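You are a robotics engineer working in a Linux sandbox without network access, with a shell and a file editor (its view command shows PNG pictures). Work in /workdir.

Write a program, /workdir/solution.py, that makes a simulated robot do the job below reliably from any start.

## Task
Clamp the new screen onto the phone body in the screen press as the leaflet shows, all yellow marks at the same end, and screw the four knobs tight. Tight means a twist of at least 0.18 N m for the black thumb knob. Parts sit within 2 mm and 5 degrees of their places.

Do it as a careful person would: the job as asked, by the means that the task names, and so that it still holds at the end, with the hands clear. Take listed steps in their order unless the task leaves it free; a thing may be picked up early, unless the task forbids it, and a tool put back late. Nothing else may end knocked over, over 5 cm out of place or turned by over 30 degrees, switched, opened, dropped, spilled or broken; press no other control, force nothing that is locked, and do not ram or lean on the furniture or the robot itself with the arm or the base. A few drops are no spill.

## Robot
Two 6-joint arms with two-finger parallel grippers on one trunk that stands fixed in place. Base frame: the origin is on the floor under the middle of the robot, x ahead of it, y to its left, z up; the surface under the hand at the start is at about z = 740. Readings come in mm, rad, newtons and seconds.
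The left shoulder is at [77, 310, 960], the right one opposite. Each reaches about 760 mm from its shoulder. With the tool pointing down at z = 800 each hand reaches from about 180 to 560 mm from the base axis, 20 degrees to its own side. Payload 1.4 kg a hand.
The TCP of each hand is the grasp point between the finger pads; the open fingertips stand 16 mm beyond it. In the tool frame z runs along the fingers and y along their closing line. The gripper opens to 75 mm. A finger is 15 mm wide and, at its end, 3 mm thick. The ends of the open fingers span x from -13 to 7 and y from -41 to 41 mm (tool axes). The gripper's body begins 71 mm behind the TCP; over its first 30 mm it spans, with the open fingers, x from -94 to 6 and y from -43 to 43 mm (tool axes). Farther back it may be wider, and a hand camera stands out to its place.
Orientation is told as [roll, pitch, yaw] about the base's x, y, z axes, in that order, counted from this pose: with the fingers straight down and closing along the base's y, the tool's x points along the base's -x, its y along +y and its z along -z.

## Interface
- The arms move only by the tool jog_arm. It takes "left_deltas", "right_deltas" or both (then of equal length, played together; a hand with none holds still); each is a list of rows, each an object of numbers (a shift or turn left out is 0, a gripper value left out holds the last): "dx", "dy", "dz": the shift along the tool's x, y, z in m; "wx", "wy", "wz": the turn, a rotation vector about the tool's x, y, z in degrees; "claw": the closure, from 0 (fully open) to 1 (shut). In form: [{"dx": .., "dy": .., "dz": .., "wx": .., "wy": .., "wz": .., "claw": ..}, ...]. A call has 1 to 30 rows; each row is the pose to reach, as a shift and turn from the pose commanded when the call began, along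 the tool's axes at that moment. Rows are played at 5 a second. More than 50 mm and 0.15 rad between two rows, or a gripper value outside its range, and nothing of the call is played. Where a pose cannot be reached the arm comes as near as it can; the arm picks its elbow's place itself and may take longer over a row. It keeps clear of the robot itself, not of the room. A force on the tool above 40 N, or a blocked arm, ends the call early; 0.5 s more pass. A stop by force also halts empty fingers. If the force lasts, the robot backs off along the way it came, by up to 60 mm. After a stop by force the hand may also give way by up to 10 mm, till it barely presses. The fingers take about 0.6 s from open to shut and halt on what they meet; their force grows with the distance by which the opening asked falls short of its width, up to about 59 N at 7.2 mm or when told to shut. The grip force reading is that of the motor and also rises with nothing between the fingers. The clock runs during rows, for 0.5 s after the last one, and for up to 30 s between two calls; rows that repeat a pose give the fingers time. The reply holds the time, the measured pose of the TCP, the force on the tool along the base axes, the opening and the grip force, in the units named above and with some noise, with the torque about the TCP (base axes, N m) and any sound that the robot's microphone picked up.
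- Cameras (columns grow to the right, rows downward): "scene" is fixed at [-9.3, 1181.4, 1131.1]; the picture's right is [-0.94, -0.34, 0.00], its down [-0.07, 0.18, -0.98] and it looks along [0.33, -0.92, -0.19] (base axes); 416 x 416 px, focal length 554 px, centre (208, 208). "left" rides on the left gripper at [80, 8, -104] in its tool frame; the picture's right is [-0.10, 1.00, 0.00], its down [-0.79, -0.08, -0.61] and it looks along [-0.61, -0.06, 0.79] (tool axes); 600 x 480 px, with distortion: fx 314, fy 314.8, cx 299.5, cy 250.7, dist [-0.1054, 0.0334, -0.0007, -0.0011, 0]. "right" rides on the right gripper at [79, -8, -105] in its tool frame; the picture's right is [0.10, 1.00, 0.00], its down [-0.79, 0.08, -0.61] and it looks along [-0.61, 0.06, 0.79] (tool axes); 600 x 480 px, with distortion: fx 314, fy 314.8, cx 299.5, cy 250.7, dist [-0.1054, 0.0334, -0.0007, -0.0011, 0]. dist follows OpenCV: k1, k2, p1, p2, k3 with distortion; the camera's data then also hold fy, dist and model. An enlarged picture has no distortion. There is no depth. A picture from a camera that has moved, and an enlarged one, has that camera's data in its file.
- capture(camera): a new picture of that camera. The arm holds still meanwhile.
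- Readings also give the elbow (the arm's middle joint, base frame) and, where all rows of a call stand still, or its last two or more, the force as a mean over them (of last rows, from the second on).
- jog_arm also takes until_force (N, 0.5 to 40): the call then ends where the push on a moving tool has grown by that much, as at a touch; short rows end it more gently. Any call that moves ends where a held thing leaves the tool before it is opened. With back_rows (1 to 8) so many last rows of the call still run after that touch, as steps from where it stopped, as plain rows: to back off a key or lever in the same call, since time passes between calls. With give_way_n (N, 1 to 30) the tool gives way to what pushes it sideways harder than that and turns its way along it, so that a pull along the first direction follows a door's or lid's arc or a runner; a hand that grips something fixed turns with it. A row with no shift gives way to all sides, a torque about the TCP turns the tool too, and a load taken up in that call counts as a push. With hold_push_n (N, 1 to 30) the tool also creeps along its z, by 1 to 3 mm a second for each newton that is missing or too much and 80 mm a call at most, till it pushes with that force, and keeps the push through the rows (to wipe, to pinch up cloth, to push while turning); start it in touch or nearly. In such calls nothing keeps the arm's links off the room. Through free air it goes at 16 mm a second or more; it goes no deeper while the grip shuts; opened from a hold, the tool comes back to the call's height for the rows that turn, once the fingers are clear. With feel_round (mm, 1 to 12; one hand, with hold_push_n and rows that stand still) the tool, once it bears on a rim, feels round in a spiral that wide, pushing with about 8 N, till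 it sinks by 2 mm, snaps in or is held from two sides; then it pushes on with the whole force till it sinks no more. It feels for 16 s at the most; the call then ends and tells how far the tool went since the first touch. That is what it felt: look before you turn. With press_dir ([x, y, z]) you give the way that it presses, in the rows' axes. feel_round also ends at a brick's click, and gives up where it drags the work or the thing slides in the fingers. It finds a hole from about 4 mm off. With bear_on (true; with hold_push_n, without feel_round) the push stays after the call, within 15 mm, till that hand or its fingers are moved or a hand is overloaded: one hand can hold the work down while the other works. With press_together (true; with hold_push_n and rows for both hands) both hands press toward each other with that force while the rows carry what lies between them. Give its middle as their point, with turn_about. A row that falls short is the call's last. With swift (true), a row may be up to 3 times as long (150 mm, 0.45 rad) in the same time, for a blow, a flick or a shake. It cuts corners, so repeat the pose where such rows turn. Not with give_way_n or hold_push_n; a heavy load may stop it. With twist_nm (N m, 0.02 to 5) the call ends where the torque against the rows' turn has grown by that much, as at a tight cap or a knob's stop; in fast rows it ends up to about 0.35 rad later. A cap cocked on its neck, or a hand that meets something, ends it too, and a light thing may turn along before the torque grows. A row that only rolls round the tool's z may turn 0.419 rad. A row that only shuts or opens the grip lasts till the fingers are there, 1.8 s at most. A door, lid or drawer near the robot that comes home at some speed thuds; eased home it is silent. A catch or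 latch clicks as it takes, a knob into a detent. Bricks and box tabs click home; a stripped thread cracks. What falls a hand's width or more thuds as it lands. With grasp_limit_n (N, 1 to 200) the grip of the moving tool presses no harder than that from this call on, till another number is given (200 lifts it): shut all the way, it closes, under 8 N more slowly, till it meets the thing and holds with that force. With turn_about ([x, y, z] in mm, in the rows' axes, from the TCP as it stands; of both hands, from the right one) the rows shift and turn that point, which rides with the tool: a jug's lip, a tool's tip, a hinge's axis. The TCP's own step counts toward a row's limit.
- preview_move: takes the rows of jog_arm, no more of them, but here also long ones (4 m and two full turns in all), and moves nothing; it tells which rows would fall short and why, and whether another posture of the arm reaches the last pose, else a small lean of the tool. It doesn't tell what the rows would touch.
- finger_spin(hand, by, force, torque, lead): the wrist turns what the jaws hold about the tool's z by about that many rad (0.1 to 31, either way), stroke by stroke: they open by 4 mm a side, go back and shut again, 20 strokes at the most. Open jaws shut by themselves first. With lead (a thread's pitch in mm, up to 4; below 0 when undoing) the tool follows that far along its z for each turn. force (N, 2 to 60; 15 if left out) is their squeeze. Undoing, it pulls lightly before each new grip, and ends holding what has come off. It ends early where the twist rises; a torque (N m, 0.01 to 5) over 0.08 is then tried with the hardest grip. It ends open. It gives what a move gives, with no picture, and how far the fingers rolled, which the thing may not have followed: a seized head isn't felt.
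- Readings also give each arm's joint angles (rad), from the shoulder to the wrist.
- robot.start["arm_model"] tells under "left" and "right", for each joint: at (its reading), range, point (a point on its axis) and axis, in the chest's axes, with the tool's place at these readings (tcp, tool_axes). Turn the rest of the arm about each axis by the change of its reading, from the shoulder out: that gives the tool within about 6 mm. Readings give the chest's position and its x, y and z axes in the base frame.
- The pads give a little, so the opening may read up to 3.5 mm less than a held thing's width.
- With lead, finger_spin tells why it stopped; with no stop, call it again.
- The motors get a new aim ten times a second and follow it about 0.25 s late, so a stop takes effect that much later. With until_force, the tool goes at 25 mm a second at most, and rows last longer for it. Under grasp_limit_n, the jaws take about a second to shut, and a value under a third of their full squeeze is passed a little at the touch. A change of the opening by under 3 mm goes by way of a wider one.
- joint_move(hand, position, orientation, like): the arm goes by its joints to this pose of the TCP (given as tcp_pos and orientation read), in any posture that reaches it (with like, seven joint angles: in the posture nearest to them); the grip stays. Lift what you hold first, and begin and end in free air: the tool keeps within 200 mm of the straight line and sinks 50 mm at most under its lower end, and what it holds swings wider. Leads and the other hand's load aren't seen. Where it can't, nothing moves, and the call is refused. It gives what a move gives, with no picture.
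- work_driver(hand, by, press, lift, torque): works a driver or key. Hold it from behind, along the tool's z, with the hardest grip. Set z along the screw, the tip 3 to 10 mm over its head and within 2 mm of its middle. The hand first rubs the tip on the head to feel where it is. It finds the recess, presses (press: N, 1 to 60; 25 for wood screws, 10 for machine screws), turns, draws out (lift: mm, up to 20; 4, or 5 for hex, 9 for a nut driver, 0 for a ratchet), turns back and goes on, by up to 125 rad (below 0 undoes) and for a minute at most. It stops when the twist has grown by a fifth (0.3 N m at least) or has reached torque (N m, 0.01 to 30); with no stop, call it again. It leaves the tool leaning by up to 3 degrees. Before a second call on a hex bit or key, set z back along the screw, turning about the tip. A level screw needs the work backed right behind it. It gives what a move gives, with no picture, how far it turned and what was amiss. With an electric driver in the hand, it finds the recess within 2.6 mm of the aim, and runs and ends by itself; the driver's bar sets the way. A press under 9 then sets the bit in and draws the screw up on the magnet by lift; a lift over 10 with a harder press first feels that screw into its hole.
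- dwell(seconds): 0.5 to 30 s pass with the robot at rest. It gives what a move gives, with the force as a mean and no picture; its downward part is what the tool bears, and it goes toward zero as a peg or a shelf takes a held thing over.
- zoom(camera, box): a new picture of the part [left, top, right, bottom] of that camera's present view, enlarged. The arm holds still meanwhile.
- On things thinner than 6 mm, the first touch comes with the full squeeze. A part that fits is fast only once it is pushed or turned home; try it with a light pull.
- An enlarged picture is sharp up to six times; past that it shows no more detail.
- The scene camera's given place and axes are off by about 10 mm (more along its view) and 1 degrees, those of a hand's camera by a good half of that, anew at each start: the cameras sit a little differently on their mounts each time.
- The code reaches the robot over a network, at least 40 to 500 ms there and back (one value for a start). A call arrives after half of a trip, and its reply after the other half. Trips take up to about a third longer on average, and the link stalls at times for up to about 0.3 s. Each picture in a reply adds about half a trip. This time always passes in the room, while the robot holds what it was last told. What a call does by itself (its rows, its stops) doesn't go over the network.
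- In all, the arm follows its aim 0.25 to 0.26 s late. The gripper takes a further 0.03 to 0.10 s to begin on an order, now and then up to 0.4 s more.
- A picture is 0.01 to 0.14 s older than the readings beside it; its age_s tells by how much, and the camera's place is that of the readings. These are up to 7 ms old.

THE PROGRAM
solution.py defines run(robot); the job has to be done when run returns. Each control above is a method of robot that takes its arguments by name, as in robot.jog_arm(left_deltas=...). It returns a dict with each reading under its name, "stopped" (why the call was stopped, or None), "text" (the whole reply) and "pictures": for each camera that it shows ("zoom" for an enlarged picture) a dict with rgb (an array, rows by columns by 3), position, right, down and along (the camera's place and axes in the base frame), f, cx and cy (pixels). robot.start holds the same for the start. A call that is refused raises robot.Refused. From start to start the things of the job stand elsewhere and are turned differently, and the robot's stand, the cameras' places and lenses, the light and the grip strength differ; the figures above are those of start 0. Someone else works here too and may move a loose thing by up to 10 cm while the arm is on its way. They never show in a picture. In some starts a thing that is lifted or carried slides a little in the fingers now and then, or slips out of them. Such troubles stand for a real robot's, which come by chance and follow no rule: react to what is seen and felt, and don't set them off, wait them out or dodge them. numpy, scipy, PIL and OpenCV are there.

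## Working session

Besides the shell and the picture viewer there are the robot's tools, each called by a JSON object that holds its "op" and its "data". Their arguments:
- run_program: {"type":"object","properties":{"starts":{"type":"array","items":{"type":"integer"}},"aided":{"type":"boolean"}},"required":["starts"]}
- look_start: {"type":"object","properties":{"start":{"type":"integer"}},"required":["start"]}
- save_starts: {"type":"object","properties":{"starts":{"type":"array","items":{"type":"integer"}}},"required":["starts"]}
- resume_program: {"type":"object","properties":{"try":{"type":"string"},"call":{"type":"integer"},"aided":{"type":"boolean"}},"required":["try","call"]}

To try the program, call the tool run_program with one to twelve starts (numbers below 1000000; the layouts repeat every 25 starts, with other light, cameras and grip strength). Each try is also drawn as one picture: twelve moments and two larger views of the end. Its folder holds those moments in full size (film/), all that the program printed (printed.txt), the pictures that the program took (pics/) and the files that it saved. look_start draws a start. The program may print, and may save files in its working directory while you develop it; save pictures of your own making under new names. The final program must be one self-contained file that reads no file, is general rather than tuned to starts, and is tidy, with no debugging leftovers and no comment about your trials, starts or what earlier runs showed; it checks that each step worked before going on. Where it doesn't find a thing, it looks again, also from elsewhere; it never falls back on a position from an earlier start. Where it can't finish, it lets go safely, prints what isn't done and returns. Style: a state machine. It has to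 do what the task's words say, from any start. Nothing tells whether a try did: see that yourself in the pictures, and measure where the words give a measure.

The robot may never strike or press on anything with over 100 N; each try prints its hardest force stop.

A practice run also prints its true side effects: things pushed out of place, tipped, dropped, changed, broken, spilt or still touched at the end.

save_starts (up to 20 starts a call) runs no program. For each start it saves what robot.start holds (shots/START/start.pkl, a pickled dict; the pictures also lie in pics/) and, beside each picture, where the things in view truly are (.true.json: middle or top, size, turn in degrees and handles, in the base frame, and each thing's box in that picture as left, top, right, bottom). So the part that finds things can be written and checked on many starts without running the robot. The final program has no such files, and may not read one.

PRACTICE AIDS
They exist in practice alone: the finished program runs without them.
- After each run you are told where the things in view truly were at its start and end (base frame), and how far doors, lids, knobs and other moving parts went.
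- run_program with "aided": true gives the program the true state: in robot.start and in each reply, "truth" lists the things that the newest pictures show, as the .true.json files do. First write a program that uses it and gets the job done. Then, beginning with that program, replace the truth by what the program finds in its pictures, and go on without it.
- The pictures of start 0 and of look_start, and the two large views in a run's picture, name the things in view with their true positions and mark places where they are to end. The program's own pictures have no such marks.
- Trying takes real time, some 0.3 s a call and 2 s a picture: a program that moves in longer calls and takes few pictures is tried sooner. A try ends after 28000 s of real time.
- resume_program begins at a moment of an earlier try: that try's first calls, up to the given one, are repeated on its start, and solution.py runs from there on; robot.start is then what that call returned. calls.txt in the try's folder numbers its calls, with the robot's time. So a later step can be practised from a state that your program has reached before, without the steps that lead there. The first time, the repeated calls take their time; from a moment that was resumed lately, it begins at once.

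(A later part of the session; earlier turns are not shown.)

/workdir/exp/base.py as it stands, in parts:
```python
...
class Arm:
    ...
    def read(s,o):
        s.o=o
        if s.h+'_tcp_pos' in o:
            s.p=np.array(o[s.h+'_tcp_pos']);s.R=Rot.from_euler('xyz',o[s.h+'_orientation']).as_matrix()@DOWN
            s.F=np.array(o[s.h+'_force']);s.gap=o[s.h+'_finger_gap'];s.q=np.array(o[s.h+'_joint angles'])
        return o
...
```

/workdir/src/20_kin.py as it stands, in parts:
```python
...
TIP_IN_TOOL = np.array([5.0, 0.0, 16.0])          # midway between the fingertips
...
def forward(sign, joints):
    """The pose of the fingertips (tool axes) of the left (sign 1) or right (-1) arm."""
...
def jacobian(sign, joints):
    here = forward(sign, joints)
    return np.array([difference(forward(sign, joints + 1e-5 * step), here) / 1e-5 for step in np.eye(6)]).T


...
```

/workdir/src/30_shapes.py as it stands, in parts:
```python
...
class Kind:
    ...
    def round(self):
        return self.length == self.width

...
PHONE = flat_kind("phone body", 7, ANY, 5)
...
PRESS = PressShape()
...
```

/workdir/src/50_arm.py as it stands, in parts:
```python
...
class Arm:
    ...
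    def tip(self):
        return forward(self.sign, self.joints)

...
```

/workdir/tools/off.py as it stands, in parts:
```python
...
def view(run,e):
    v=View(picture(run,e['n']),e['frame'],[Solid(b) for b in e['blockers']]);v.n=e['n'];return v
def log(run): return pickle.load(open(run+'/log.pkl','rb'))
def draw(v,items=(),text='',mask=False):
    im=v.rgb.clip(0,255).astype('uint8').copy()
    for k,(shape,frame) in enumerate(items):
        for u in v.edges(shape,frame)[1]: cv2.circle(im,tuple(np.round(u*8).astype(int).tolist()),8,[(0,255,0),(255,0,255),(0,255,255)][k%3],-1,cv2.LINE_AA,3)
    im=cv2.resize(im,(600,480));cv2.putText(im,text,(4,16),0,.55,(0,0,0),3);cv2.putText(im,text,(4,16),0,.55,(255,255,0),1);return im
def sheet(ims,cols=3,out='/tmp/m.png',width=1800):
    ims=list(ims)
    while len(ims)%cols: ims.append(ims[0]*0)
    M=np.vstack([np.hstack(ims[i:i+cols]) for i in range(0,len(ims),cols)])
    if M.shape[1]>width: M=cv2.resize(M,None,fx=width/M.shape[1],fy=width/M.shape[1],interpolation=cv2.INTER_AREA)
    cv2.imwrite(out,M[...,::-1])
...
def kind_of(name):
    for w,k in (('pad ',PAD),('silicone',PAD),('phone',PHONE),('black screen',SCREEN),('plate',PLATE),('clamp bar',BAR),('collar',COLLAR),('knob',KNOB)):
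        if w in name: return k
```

```bash
cd /workdir && cat src/50_arm.py dev/log.py exp/e6.py exp/e6b.py tools/off.py tools/b.sh
```

```text
# ---------------------------------------------------------------- moving

# How far each joint's command has to lead for the joint to keep sliding.
FRICTION = np.array([2, 26, 16, 15, 12, 10]) * 1e-3
# A shake that dies away leaves the wrist joints at their command, whatever their friction.
WRIST_SHAKE = np.outer([30, 30, -22, -22, 15, 15, -9, -9, 0], [0, 0, 0, 1, 1, 0.8]) * 1e-3
ROW_SHIFT, ROW_TURN, MOST_ROWS = 48.0, 0.145, 30
TRAVEL_Z = PRESS_Z + STUD_TOP + 35


class Setback(Exception):
    """A step did not work out."""


class Arm:
    """Drives one arm joint by joint, and knows how its readings differ from the truth."""

    def __init__(self, robot, side):
        self.robot, self.side, self.sign = robot, side, 1 if side == "left" else -1
        self.offsets = np.zeros(6)          # true joint angles less read ones
        self.note(robot.start)
        self.command = self.angles.copy()
        picture = robot.start["pictures"].get(side) or robot.capture(camera=side)["pictures"][side]
        self.lens = Lens(picture)
        self.read_mount = inverse(forward(self.sign, self.angles)) @ camera_pose(picture)
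        self.mount = self.read_mount        # the camera's true pose from the fingertips

    @property
    def joints(self):
        return self.angles + self.offsets

    @property
    def tip(self):
        return forward(self.sign, self.joints)

    def note(self, reply):
        """Takes in the readings of a reply. The tool's position is read more finely than the joints."""
        read = np.array(reply[self.side + "_joint angles"])
        self.angles = np.array([-self.sign * read[0], read[1], read[3], read[4],
                                self.sign * (read[5] - np.pi / 2), -self.sign * read[6]])
        turn = Rotation.from_euler("xyz", reply[self.side + "_orientation"]).as_matrix() @ FINGERS_DOWN
        self.sharpen(pose(reply[self.side + "_tcp_pos"], turn) @ pose(TIP_IN_TOOL), 6e-4, 6e-4)
        self.gap = reply[self.side + "_finger_gap"]
        self.force = np.array(reply[self.side + "_force"])
        self.torque = np.array(reply[self.side + "_torque"])

    def sharpen(self, read_tip, turn_noise, joint_noise):
        weights = 1 / np.repeat([0.1, turn_noise], 3)
        system = np.vstack([jacobian(self.sign, self.angles) * weights[:, None], np.eye(6) / joint_noise])
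        gaps = np.r_[difference(read_tip, forward(self.sign, self.angles)) * weights, np.zeros(6)]
        self.angles = self.angles + np.linalg.lstsq(system, gaps, rcond=None)[0]

    def tcp_at(self, angles):
        return forward(self.sign, angles) @ pose(-TIP_IN_TOOL)

    def steps_between(self, start, end, shift, turn):
        change = difference(self.tcp_at(end), self.tcp_at(start))
        return max(norm(change[:3]) / shift, norm(change[3:]) / turn, abs(end - start).max() / (1.5 * turn))

    def send(self, commands, gap=None, **options):
        """Plays joint commands as rows. Gives the reason if the robot stopped early."""
        rows = [self.command]
        for command in commands:
            count = int(1.02 * self.steps_between(rows[-1], command, ROW_SHIFT, ROW_TURN)) + 1
            rows += list(np.linspace(rows[-1], command, count + 1)[1:])
        claw = {} if gap is None else {"claw": float(np.clip(1 - gap / FULL_GAP, 0, 1))}
        for first in range(1, len(rows), MOST_ROWS):
            origin, deltas = inverse(self.tcp_at(self.command)), []
            for row in rows[first:first + MOST_ROWS]:
                step = origin @ self.tcp_at(row)
                values = np.r_[step[:3, 3] / 1000, rot_vector(step[:3, :3]) / DEG].tolist()
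                deltas.append(dict(zip(("dx", "dy", "dz", "wx", "wy", "wz"), values), **claw))
            reply = self.robot.jog_arm(**{self.side + "_deltas": deltas}, **options)
            self.command = rows[first + len(deltas) - 1]
            self.note(reply)
            if reply["stopped"]:
                self.anchor()
                return reply["stopped"]
        return None

    def anchor(self):
        """Makes the present pose the commanded one, so that rows count from a known pose."""
        self.command, tcp = self.angles.copy(), self.tcp_at(self.angles)
        orientation = Rotation.from_matrix(tcp[:3, :3] @ FINGERS_DOWN).as_euler("xyz")
        self.note(self.robot.joint_move(hand=self.side, position=tcp[:3, 3].tolist(), orientation=orientation.tolist()))

    def led(self, path):
        """The commands that make the joints follow the path in spite of their friction."""
        path = np.array(path) - self.offsets
        lead, commands = np.zeros(6), []
        for before, row in zip([self.angles, *path], path):
            lead = np.clip(lead + (row - before) / 3e-3, -1, 1)
            commands.append(row + lead * FRICTION)
        return commands

    def follow(self, waypoints, gap=None, pace=1.0):
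        """Eases through waypoints of joint angles and comes to rest, with slack joints, at the last."""
        waypoints = np.array([self.joints, *waypoints])
        lengths = [self.steps_between(a, b, 40 * pace, 0.13 * pace) + 1e-6 for a, b in zip(waypoints, waypoints[1:])]
        marks = np.r_[0, np.cumsum(lengths)]
        count = int(marks[-1]) + 3
        speeds = np.minimum(1, np.minimum(np.arange(1, count + 1) / 2, np.arange(count, 0, -1) / 4))
        times = np.cumsum(speeds) / speeds.sum() * marks[-1]
        commands = self.led(np.array([np.interp(times, marks, column) for column in waypoints.T]).T)
        stopped = self.send(commands + [commands[-1], waypoints[-1] - self.offsets], gap)
        if stopped:
            raise Setback(f"the {self.side} arm stopped: {stopped}")

    def at_height(self, joints, z, point=(0, 0, 0)):
        """The joints with the shoulder alone turned so that a point of the hand lies at the height z."""
        joints = np.array(joints)
        axis = toward(joints[0] + np.pi / 2)
        pivot = np.array([SHOULDER_X, self.sign * SHOULDER_Y, SHOULDER_Z]) + toward(joints[0]) * SHOULDER_OUT
        for _ in range(4):
            here = apply(forward(self.sign, joints), point)
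            joints[1] += np.clip((z - here[2]) / min(np.cross(axis, here - pivot)[2], -50), -0.4, 0.4)
        return joints

    def above(self, joints, z):
        """The joints with the fingertips raised to z, straight up where the arm's reach allows."""
        tip = forward(self.sign, joints)
        if tip[2, 3] >= z:
            return joints
        raised = joints_for(self.sign, moved(tip, EZ * (z - tip[2, 3])))
        return self.at_height(joints, z) if raised is None else raised

    def travel(self, goal, gap=None, z=TRAVEL_Z, pace=1.0):
        """Goes up to the height z, across, and down to the goal."""
        across = np.linspace(self.above(self.joints, z), self.above(goal, z), 8)
        self.follow([self.above(joints, z) for joints in across] + [goal], gap, pace)

    def rise(self, height, gap=None):
        self.follow([self.above(self.joints, self.tip[2, 3] + height)], gap, pace=0.3)

    def sink(self, z, point=(0, 0, 0), speed=3.0):
        """Lowers a point of the hand toward z by the shoulder alone, friction holding the other joints.

        The arm is so soft that it bears on what it meets with about a newton for each 3 mm that are left."""
        depth = apply(self.tip, point)[2] - z
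        goal = self.at_height(self.joints, z, point) - self.offsets
        commands = np.linspace(self.angles, goal, int(abs(depth) / speed) + 2) + FRICTION * np.eye(6)[1]
        self.send([*commands, commands[-1]])

    def set_wrist(self, joints):
        """Puts the three wrist joints at these angles, friction holding the others."""
        self.send(np.r_[self.angles[:3], (joints - self.offsets)[3:]] + WRIST_SHAKE)

    def set_gap(self, gap, **options):
        self.send([self.angles] * 2, gap, **options)

    def look(self, point=None, radius=None, box=None):
        """A view from the hand's camera: all of it, or enlarged around a point."""
        if point is not None:
            seen = apply(inverse(self.tip @ self.mount), point)
            half = np.clip(self.lens.focal[0] * radius / max(seen[2], 50), 40, 240) * np.array([1.25, 1])
            centre = np.clip(self.lens.project(seen), half, self.lens.size - half)
            box = np.r_[centre - half, centre + half].round().astype(int).tolist() if half[1] < 200 else None
        if box is None:
            picture = self.robot.capture(camera=self.side)["pictures"][self.side]
        else:
            picture = self.robot.zoom(camera=self.side, box=box)["pictures"]["zoom"]
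        self.sharpen(camera_pose(picture) @ inverse(self.read_mount), 3e-4, 2e-3)
        tip = self.tip
        return View(picture, tip @ self.mount, [solid.at(tip) for solid in hand_solids(round(self.gap))])

    def viewpoint(self, point, distance, yaw, lean):
        """The joints from which the point shows at this distance, clear of the fingers; None if there are none."""
        turn = tool_rotation(yaw, lean)
        tip = pose(point - turn @ apply(self.mount, distance * unit([0, -0.36, 1])), turn)
        return joints_for(self.sign, tip)

    def bearing(self, point):
        return heading(point - np.array([SHOULDER_X, self.sign * SHOULDER_Y, 0]))


def calibrate(arms, sightings, tips, press):
    """Finds the joint offsets, the camera mounts and the press's pose.

    A sighting is an arm, its read angles and the press's pose from its camera; tips are in the cameras' frames."""
    spreads = np.r_[np.tile(np.r_[np.full(6, 2.5 * DEG), np.full(3, 7.0), np.full(3, 0.6 * DEG)], len(arms)),
                    100, 100, 1, 1]

    def unpack(scaled):
        values = scaled * spreads
        own = {arm: (part[:6], moved(arm.read_mount, part[6:9], part[9:]))
               for arm, part in zip(arms, values[:-4].reshape(-1, 12))}
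        return own, moved(press, values[-4:-1], EZ * values[-1])

    def misfit(scaled):
        own, frame = unpack(scaled)
        rows = [apply(own[arm][1], tip) / 0.15 for arm, tip in tips.items()]
        for arm, angles, seen in sightings:
            offsets, mount = own[arm]
            error = difference(forward(arm.sign, angles + offsets) @ mount @ seen, frame) / spread_of(1, 1, 0.3, 0.3)
            rows.append(error / (1 + error @ error / 25) ** 0.25)
        return np.concatenate([scaled, *rows])

    own, frame = unpack(least_squares(misfit, np.zeros(len(spreads)), max_nfev=15).x)
    for arm in arms:
        arm.offsets, arm.mount = own[arm]
    return frame



# ======================= dev logging
import pickle as _pk, traceback as _tb, time as _time
np.set_printoptions(precision=2, suppress=True, linewidth=200)
LOG = []
class _Rec:
    def __init__(s, r): s._r = r; s.start = r.start; s.Refused = r.Refused; s.n = 0; s.t = 0; s.truth = {}; s.last=r.start
    def __getattr__(s, name):
        f = getattr(s._r, name)
        def call(**kw):
            o = f(**kw); s.n += 1; s.t = o.get('t', s.t); s.last = o
            for p in o.get('pictures', {}).values(): p['n'] = s.n
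            LOG.append(dict(kind='call', name=name, n=s.n, kw=kw, o={k: v for k, v in o.items() if k != 'pictures'}))
            if o.get('stopped'): print('   STOP', s.n, o['stopped'])
            return o
        return call
_vi = View.__init__
def _view_init(s, picture, frame, blockers=()):
    _vi(s, picture, frame, blockers); s.n = picture.get('n')
View.__init__ = _view_init
def vinfo(v): return dict(n=v.n, frame=v.frame, blockers=[b.planes for b in v.blockers])
_look = Arm.look
def _look2(s, *a, **k):
    v = _look(s, *a, **k)
    LOG.append(dict(kind='look', side=s.side, angles=s.angles.copy(), command=s.command.copy(), offsets=s.offsets, mount=s.mount, read_mount=s.read_mount, gap=s.gap, **vinfo(v)))
    return v
Arm.look = _look2
ROBOT = None
def P(*a): print('[%d %.0f]' % (ROBOT.n, ROBOT.t), *a)
def logged(main):
    def run(robot):
        global ROBOT
        ROBOT = _Rec(robot); t0 = _time.time()
        try: main(ROBOT)
        except Exception: print(_tb.format_exc())
        _pk.dump(LOG, open('log.pkl', 'wb'))
        print('calls', ROBOT.n, 'sim', round(ROBOT.t), 'wall', round(_time.time() - t0), 'cpu', round(_time.process_time()))
    return run
def park(arm, gap=None):
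    arm.travel(joints_for(arm.sign, pose((290, arm.sign * 420, 940), tool_rotation(0, 0))), gap)

def varied_viewpoints(arm, point, count):
    options = [arm.viewpoint(point, distance, arm.bearing(point) + yaw * DEG, lean * DEG)
               for distance, yaw, lean in product((230, 300, 380), range(-80, 81, 20), range(-10, 41, 10))]
    options = [j for j in options if j is not None and forward(arm.sign, j)[2, 3] > TRAVEL_Z + 15]
    chosen = [arm.joints]
    for _ in range(count):
        chosen.append(max(options, key=lambda j: min(norm((j - o) * [2, 1, 1, 1, 1, 0.4]) for o in chosen)))
    return sorted(chosen[1:], key=lambda j: j[5])

def setup(robot, survey=True):
    L, R = Arm(robot, 'left'), Arm(robot, 'right')
    arms = [L, R]; tips = {}; sightings = []; press = None; views = []
    for a in arms:
        a.anchor()
        park(a, FULL_GAP)
    for a in arms:
        box = [155, 120, 445, 300]
        shots = [a.look(box=box)]
        a.travel(joints_for(a.sign, pose((270, a.sign * 280, 940), tool_rotation(0, -10 * DEG))))
        shots.append(a.look(box=box))
        tips[a] = fingertips(shots, a.read_mount)
        a.mount = moved(a.read_mount, -apply(a.read_mount, tips[a]))
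        point = np.array([520, 100, PRESS_Z]) if press is None else press[:3, 3]
        a.travel(next(j for j in (a.viewpoint(point, 360, a.bearing(point), l * DEG) for l in range(15, 50, 5)) if j is not None))
        v = a.look(); f = spot_press(v)
        sightings.append((a, a.angles, inverse(v.frame) @ f.frame))
        if press is None: press = level(np.r_[f.frame[:2, 3], PRESS_Z], heading(f.frame[:3, 0]))
        base = level(np.r_[press[:2, 3], PRESS_Z], heading(press[:3, 0]))
        press = calibrate(arms, sightings, tips, base)
        for j in varied_viewpoints(a, press[:3, 3], 8):
            a.travel(j, z=TRAVEL_Z + 15); v = a.look()
            f = locate([v], PRESS, [moved(press, EZ * z, EZ * y * DEG) for z in (-10, 0, 10) for y in (-3, 0, 3)], spread_of(30, 30, 6, 6), 35)
            f = refine([v], PRESS, f.frame, spread_of(30, 30, 6, 6), 2)
            if f.share < .7: P(a.side, '%.2f' % f.share, f.count, difference(f.frame, press) * [1, 1, 1, 57, 57, 57])
            if f.good(0.65):
                sightings.append((a, a.angles, inverse(v.frame) @ f.frame))
                press = calibrate(arms, sightings, tips, base)
        P('offsets', a.offsets / DEG, 'mount', difference(a.mount, a.read_mount) * [1, 1, 1, 57, 57, 57], 'press', press[:3, 3], heading(press[:3, 0]) / DEG)
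        if survey:
            for x, y, lean in ((610, 110, 26), (470, 100, 12), (320, 110, 0), (320, 330, 0), (470, 330, 12), (610, 330, 24)):
                j = a.viewpoint(np.array([x, a.sign * y, TABLE_Z]), 340, 0, lean * DEG)
                if j is None: P('no viewpoint', x, y); continue
                a.travel(j); views.append(a.look()); LOG[-1]['tag'] = 'survey'
        park(a)
    LOG.append(dict(kind='calib', press=press, sight=[(a.side, q, s) for a, q, s in sightings]))
    E = np.array([difference(forward(a.sign, q + a.offsets) @ a.mount @ s, press) * [1, 1, 1, 57, 57, 57] for a, q, s in sightings])
    P('resid', E.std(0))
    return L, R, press, views
@logged
def run(robot):
    L, R, press, views = setup(robot)
    things = {}
    for e in [dict(o=robot.start)] + [e for e in LOG if e['kind'] == 'call']:
        T = e['o'].get('truth') or []
        for t in (T['things'] if isinstance(T, dict) else T):
            if not any(norm(np.subtract(t['centre'], k)) < 12 for k in things) and 'board' not in t['name'] and 'base' not in t['name'] and 'leaflet' not in t['name']: things[tuple(t['centre'])] = t
    LOG.append(dict(kind='things', things=list(things.values())))
    for a in (R, L):
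        for c, t in sorted(things.items(), key=lambda k: k[0][1]):
            c = np.array(c)
            if (c[1] > -20) != (a is L) or not any(w in t['name'] for w in ('pad', 'phone', 'screen', 'bar', 'collar', 'knob')): continue
            n = 0
            for lean in (0, 10, 20, 30, 40):
                j = a.viewpoint(c, 235, a.bearing(c) + (0 if n else 0.5), lean * DEG)
                if j is None or (n and lean < 30): continue
                a.travel(j); a.look(c, max(t['size']) / 2 + 25); LOG[-1].update(tag='close', thing=t); n += 1
                if n == 2: break
        if a is R: park(a)
    for lean, gap in ((18, 30), (0, 30), (-12, 30), (35, 30), (18, 30)):
        goal = joints_for(1, pose(apply(press, (-76, 0, 0)), tool_rotation(0, lean * DEG)))
        if goal is None: continue
        L.travel(L.at_height(goal, PRESS_Z + 18), gap=24)
        P('hover', difference(L.tip, forward(1, L.at_height(goal, PRESS_Z + 18)))[:3])
        L.sink(PRESS_Z - 6)
        v = L.look(); f = locate([v], PRESS, [press], spread_of(3, 3, .5, .5), 8); LOG[-1].update(tag='touch', fit=f.frame)
        P('touch', lean, apply(inverse(press), L.tip[:3, 3]), apply(inverse(f.frame), L.tip[:3, 3]), '%.2f' % f.share, f.count, L.force)
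        L.rise(30)
    park(L)
# offline helpers: loads src and run folders
import glob,json,pickle,os,sys,time
for f in sorted(glob.glob('/workdir/src/*.py')): exec(compile(open(f).read(),f,'exec'))
np.set_printoptions(precision=2,suppress=True,linewidth=200)
@lru_cache(None)
def picfiles(run):
    fs=sorted([x for x in glob.glob(f'{run}/pics/*.png') if '/000_' not in x.split('pics')[1]],key=lambda x:int(x.split('/')[-1].split('_')[0]))
    ns=[e['n'] for e in log(run) if e['kind']=='call' and e['name'] in('zoom','capture')]
    return dict(zip(ns,fs[-len(ns):]))
def picture(run,n):
    f=picfiles(run)[n]
    p=json.load(open(f[:-3]+'json'));p['rgb']=cv2.imread(f)[...,::-1];return p
def view(run,e):
    v=View(picture(run,e['n']),e['frame'],[Solid(b) for b in e['blockers']]);v.n=e['n'];return v
def log(run): return pickle.load(open(run+'/log.pkl','rb'))
def draw(v,items=(),text='',mask=False):
    im=v.rgb.clip(0,255).astype('uint8').copy()
    for k,(shape,frame) in enumerate(items):
        for u in v.edges(shape,frame)[1]: cv2.circle(im,tuple(np.round(u*8).astype(int).tolist()),8,[(0,255,0),(255,0,255),(0,255,255)][k%3],-1,cv2.LINE_AA,3)
    im=cv2.resize(im,(600,480));cv2.putText(im,text,(4,16),0,.55,(0,0,0),3);cv2.putText(im,text,(4,16),0,.55,(255,255,0),1);return im
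def sheet(ims,cols=3,out='/tmp/m.png',width=1800):
    ims=list(ims)
    while len(ims)%cols: ims.append(ims[0]*0)
    M=np.vstack([np.hstack(ims[i:i+cols]) for i in range(0,len(ims),cols)])
    if M.shape[1]>width: M=cv2.resize(M,None,fx=width/M.shape[1],fy=width/M.shape[1],interpolation=cv2.INTER_AREA)
    cv2.imwrite(out,M[...,::-1])
KINDS={k.name:k for k in (*LEAFLET,PRESS)}
def kind_of(name):
    for w,k in (('pad ',PAD),('silicone',PAD),('phone',PHONE),('black screen',SCREEN),('plate',PLATE),('clamp bar',BAR),('collar',COLLAR),('knob',KNOB)):
        if w in name: return k
#!/bin/bash
cd /workdir; cat src/*.py dev/log.py "$@" > solution.py; python3 -m py_compile solution.py
```

View /workdir/start0/pics/000_scene.png

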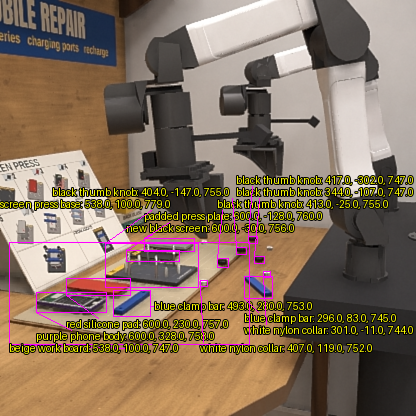

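```bash
cd /workdir && ls runs/011_start14 runs/011_start14/pics | head -30; ls runs/011_start14/film; cat runs/011_start14/printed.txt | head -40; python3 -c "
import json
d=json.load(open('shots/0/pics/000_scene.true.json'))
for t in (d['things'] if isinstance(d,dict) else d): print(t)
"
```

```text
runs/011_start14:
calls.txt
film
film.png
log.pkl
pics
printed.txt
solution.py

runs/011_start14/pics:
000_left.json
000_left.png
000_right.json
000_right.png
000_scene.json
000_scene.png
006_zoom.json
006_zoom.png
008_zoom.json
008_zoom.png
011_left.json
011_left.png
014_left.json
014_left.png
016_left.json
016_left.png
019_left.json
019_left.png
021_left.json
021_left.png
00_0s.png
01_18s.png
02_29s.png
03_50s.png
04_69s.png
05_89s.png
06_104s.png
07_123s.png
08_150s.png
09_178s.png
10_201s.png
11_233s.png
[25 38] offsets [ 0.06  0.13 -0.36 -0.11 -1.74 -0.73] mount [-12.21  -2.23   3.62   0.27   0.61  -0.47] press [541.43 142.76 759.24] -0.5774021863196207
[59 92] offsets [-0.1  -0.31  0.78 -0.46 -1.18 -4.07] mount [-2.67  6.35  0.72 -0.01  0.04  0.26] press [542.04 144.81 759.18] -0.5385508126467579
[72 111] resid [1.45 1.67 1.36 0.49 0.46 0.24]
[130 201] hover [-2.68  2.77 -2.71]
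[132 204] touch 18 [-77.36   1.97   1.71] [-76.99   3.56   1.69] 0.82 82 [-5.6  2.6  5.6]
[134 209] hover [-2.89  0.    0.54]
[136 211] touch 0 [-79.41  -0.54   1.27] [-78.94  -0.53   1.77] 1.00 57 [-4.2  1.5  4.2]
[138 217] hover [-4.9   3.14 -3.82]
[140 220] touch 35 [-78.74   2.16   2.24] [-78.65   4.01   1.33] 0.71 82 [-3.7  1.6  8.7]
[142 224] hover [-2.66 -0.14 -2.55]
[144 227] touch 18 [-77.45  -1.2    1.52] [-77.77  -1.02   1.54] 0.85 86 [-4.9  2.5  5.5]
calls 146 sim 233 wall 291 cpu 21
{'name': 'red silicone pad', 'centre': [600.0, 230.0, 757.0], 'size': [59.0, 124.0, 5.0], 'yaw': -90.0, 'tilt': 0, 'foot_top_z': [755.0, 760.0], 'box': [66, 278, 130, 295]}
{'name': 'purple phone body', 'centre': [600.0, 328.0, 758.0], 'size': [59.0, 124.0, 7.0], 'yaw': -90.0, 'tilt': 0, 'foot_top_z': [755.0, 762.0], 'box': [36, 292, 106, 312]}
{'name': 'new black screen', 'centre': [600.0, -30.0, 756.0], 'size': [59.0, 124.0, 3.0], 'yaw': -90.0, 'tilt': 0, 'foot_top_z': [755.0, 758.0], 'box': [126, 250, 179, 261]}
{'name': 'padded press plate', 'centre': [600.0, -128.0, 760.0], 'size': [59.0, 124.0, 10.0], 'yaw': -90.0, 'tilt': 0, 'foot_top_z': [755.0, 765.0], 'box': [144, 238, 194, 251]}
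{'name': 'blue clamp bar', 'centre': [493.0, 280.0, 753.0], 'size': [116.0, 20.0, 10.0], 'yaw': -90.0, 'tilt': 0, 'foot_top_z': [748.0, 758.0], 'box': [113, 290, 150, 316]}
{'name': 'blue clamp bar', 'centre': [296.0, 83.0, 745.0], 'size': [116.0, 20.0, 10.0], 'yaw': -54.0, 'tilt': 0, 'foot_top_z': [740.0, 750.0], 'box': [244, 276, 272, 298]}
{'name': 'white nylon collar', 'centre': [301.0, -11.0, 744.0], 'size': [16.0, 16.0, 8.0], 'yaw': -95.0, 'tilt': 0, 'foot_top_z': [740.0, 748.0], 'box': [263, 271, 270, 277]}
{'name': 'white nylon collar', 'centre': [407.0, 119.0, 752.0], 'size': [16.0, 16.0, 8.0], 'yaw': -56.0, 'tilt': 0, 'foot_top_z': [748.0, 756.0], 'box': [200, 280, 207, 286]}
{'name': 'white nylon collar', 'centre': [348.0, -232.0, 744.0], 'size': [16.0, 16.0, 8.0], 'yaw': -14.0, 'tilt': 0, 'foot_top_z': [740.0, 748.0]}
{'name': 'white nylon collar', 'centre': [528.0, -207.0, 752.0], 'size': [16.0, 16.0, 8.0], 'yaw': 16.0, 'tilt': 0, 'foot_top_z': [748.0, 756.0]}
{'name': 'black thumb knob', 'centre': [413.0, -25.0, 755.0], 'size': [26.0, 26.0, 15.0], 'yaw': -57.0, 'tilt': 0, 'foot_top_z': [748.0, 763.0], 'box': [217, 258, 228, 267]}
{'name': 'black thumb knob', 'centre': [344.0, -107.0, 747.0], 'size': [26.0, 26.0, 15.0], 'yaw': 2.0, 'tilt': 0, 'foot_top_z': [740.0, 755.0], 'box': [254, 256, 264, 263]}
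{'name': 'black thumb knob', 'centre': [404.0, -147.0, 755.0], 'size': [26.0, 26.0, 15.0], 'yaw': -119.0, 'tilt': 0, 'foot_top_z': [748.0, 763.0], 'box': [236, 247, 246, 254]}
{'name': 'black thumb knob', 'centre': [417.0, -302.0, 747.0], 'size': [26.0, 26.0, 15.0], 'yaw': -112.0, 'tilt': 0, 'foot_top_z': [740.0, 755.0], 'box': [248, 236, 257, 243]}
{'name': 'screen press base', 'centre': [538.0, 100.0, 779.0], 'size': [124.0, 176.0, 62.0], 'yaw': -90.0, 'tilt': 0, 'foot_top_z': [748.0, 810.0], 'box': [105, 243, 198, 287]}
{'name': 'beige work board', 'centre': [538.0, 100.0, 747.0], 'size': [640.0, 270.0, 15.0], 'yaw': -90.0, 'tilt': 0, 'foot_top_z': [740.0, 755.0], 'box': [9, 242, 249, 344]}
```

```bash
cd /workdir && cat > /tmp/v1.py <<'E'
exec(open('tools/off.py').read())
run='runs/011_start14'
L=[e for e in log(run) if e['kind']=='look' and e.get('tag')=='touch']
S=[e for e in log(run) if e['kind']=='look' and e.get('tag')=='survey']
sheet([draw(view(run,e),[(PRESS,e['fit'])]) for e in L]+[draw(view(run,e)) for e in S[:2]],3)
E
python3 /tmp/v1.py
```

```text
(no output)
```

View /tmp/m.png

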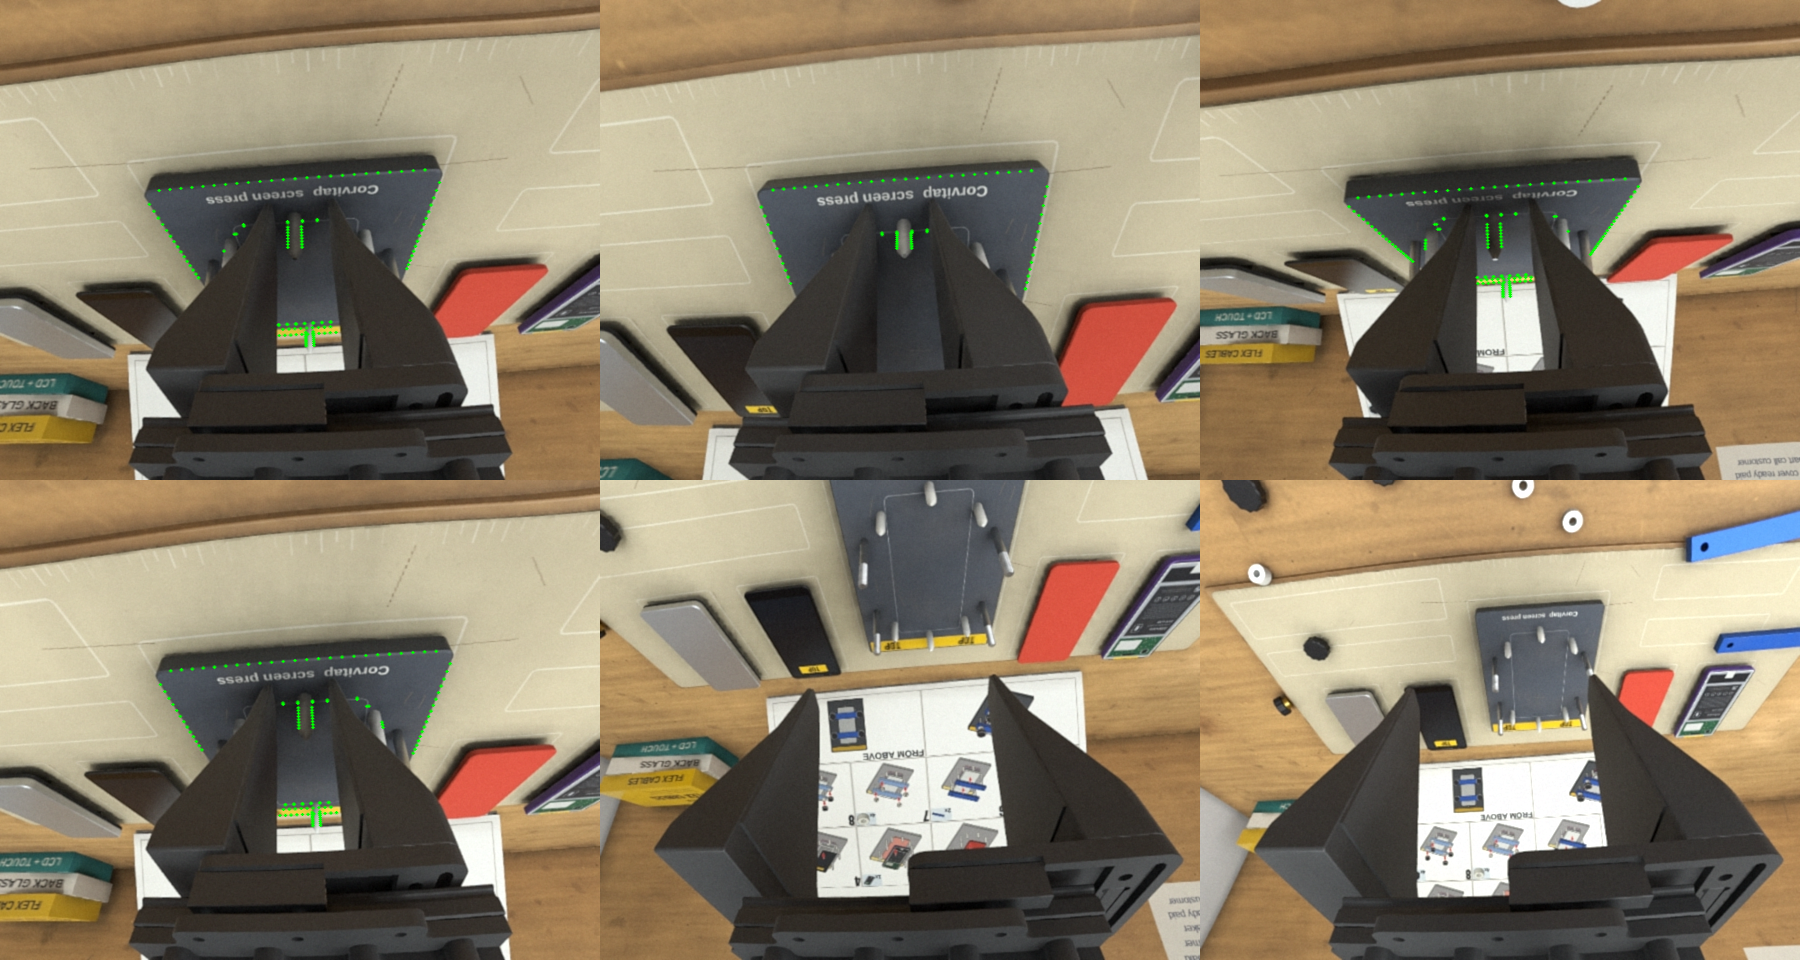

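```bash
cd /workdir && cat > /tmp/k1.py <<'E'
exec(open('tools/off.py').read())
for run in ['runs/011_start14','runs/011_start11','runs/011_start20','runs/011_start9']:
    Lg=log(run);E=[];T=[]
    last=None
    for e in Lg:
        if e['kind']=='call' and e['name']=='jog_arm': last=e['o']
        if e['kind']=='look' and e['side']=='left' and last is not None:
            q=e['angles'];J=jacobian(1,q);tip=forward(1,q)
            F=np.array(last['left_force']);M=np.array(last['left_torque'])+np.cross(-tip[:3,:3]@TIP_IN_TOOL/1000,F)
            T.append(J[:3].T@F/1000+J[3:].T@M);E.append(e['command']-q)
            if e.get('tag')=='touch' and '14' in run: print(E[-1]*1000,T[-1])
    E=np.array(E);T=np.array(T)
    print(run,[ (round(np.polyfit(E[:,j],T[:,j],1)[0],1),round(np.corrcoef(E[:,j],T[:,j])[0,1],2)) for j in range(6)])
print(last['text'])
E
python3 /tmp/k1.py
```

```text
[ 0.09 42.26  1.24 -3.22  1.    0.16] [ 0.21 -1.2   1.    1.31  0.07  0.11]
[ 0.95 41.55 -0.25 -2.06  1.38  0.36] [-0.02 -0.93  0.63  1.25 -0.02  0.06]
[-0.6  44.57  0.19 -2.1   0.88  1.3 ] [ 0.08 -2.74 -0.63  0.14  0.25  0.09]
[ 0.88 42.27  0.17 -1.5   0.97 -0.07] [ 0.24 -1.29  0.75  1.14  0.13  0.13]
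runs/011_start14 [(np.float64(-37.8), np.float64(-0.64)), (np.float64(-36.5), np.float64(-0.74)), (np.float64(-23.1), np.float64(-0.23)), (np.float64(19.0), np.float64(0.25)), (np.float64(2.1), np.float64(0.09)), (np.float64(-7.0), np.float64(-0.64))]
runs/011_start11 [(np.float64(-40.3), np.float64(-0.52)), (np.float64(-32.1), np.float64(-0.64)), (np.float64(-54.3), np.float64(-0.5)), (np.float64(28.3), np.float64(0.33)), (np.float64(6.3), np.float64(0.31)), (np.float64(-8.8), np.float64(-0.65))]
runs/011_start20 [(np.float64(-11.1), np.float64(-0.16)), (np.float64(-34.2), np.float64(-0.7)), (np.float64(-22.3), np.float64(-0.25)), (np.float64(17.1), np.float64(0.24)), (np.float64(-1.5), np.float64(-0.05)), (np.float64(-4.5), np.float64(-0.23))]
runs/011_start9 [(np.float64(-33.0), np.float64(-0.46)), (np.float64(-29.2), np.float64(-0.7)), (np.float64(-30.3), np.float64(-0.28)), (np.float64(-9.2), np.float64(-0.09)), (np.float64(13.6), np.float64(0.46)), (np.float64(-6.1), np.float64(-0.52))]
t: 257.0
left_tcp_pos: [282.8, 423.3, 958.9]
left_orientation: [0.017, 0.037, 0.091]
left_force: [-0.4, -0.9, 0.2]
left_torque: [-0.01, -0.02, 0.06]
left_finger_gap: 24.1
left_grip_force: 0.0
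left_joint angles: [-0.429, 0.119, 0.0, 1.789, 1.262, 1.6, -0.339]
left_elbow: [107.0, 321.0, 1222.0]
right_tcp_pos: [316.3, -414.8, 954.8]
right_orientation: [0.012, -0.073, 0.07]
right_force: [-0.8, -0.4, 0.8]
right_torque: [0.01, -0.03, -0.03]
right_finger_gap: 75.1
right_grip_force: 0.0
right_joint angles: [-0.377, 0.131, 0.0, 1.777, 1.173, 1.529, -0.447]
right_elbow: [111.1, -320.2, 1221.9]
left joints allow a turn about the tool's z of: [1.745, -2.618]
chest position: [-0.1, 0.1, 959.8]
chest axes: [[1.0, 0.0, 0.0], [0.0, 1.0, 0.0], [0.0, 0.0, 1.0]]
```

```bash
cd /workdir && cat > /tmp/v2.py <<'E'
exec(open('tools/off.py').read())
ims=[]
for run in ['runs/011_start14','runs/011_start20']:
    for e in log(run):
        if e['kind']=='look' and e.get('tag')=='close' and kind_of(e['thing']['name']).flat and (run[-1]=='4' or kind_of(e['thing']['name']) is PHONE and len(ims)<9):
            ims.append(draw(view(run,e)))
sheet(ims[:9],3)
E
python3 /tmp/v2.py; cat /tmp/t5.py
```

```text
exec(open('/workdir/tools/off.py').read())
TR={14:(538,150),11:(538,150),20:(588,150),2:(538,100),9:(538,100)}
ims=[]
for s,xy in TR.items():
    run=f'runs/011_start{s}';L=log(run);press=[e for e in L if e['kind']=='calib'][0]['press'];W=press@inverse(pose((*xy,760)));G={}
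    for e in L:
        if e.get('tag')=='close':G.setdefault(tuple(e['thing']['centre']),[]).append(e)
    out=[];t0=time.time()
    for c,es in G.items():
        t=es[0]['thing'];k=kind_of(t['name']);vs=[view(run,e) for e in es]
        if k is None or k.name[:2] not in sys.argv[1].split(','):continue
        g=W@level(np.array(c)-EZ*k.height/2+[4,-4,0],(t['yaw']+(90 if k.flat else 0)+2)*DEG)
        f=locate(vs,k,postures(k,g),spread_of(8,6,20 if not k.flat else 2,8),14,keep=5);mid=apply(inverse(W)@f.frame,EZ*k.height/2)
        out.append('%s %d/%d %s %.2f'%(k.name[:3],tilt_of(f.frame)/DEG,t['tilt'],','.join('%d'%round(x) for x in mid-c),f.share))
        ti=tilt_of(f.frame)/DEG;ti=min(ti,180-ti) if k is COLLAR else ti
        if (s==14 and k.flat) or s!=2 and (abs(ti-t["tilt"])>3 or f.share<.6): ims+=[draw(v,[(k,f.frame)],f'{s} '+out[-1]) for v in vs]
    print(s,'%.1fs'%((time.time()-t0)/len(out)),' | '.join(out))
if ims:sheet(ims[:16],4)
```

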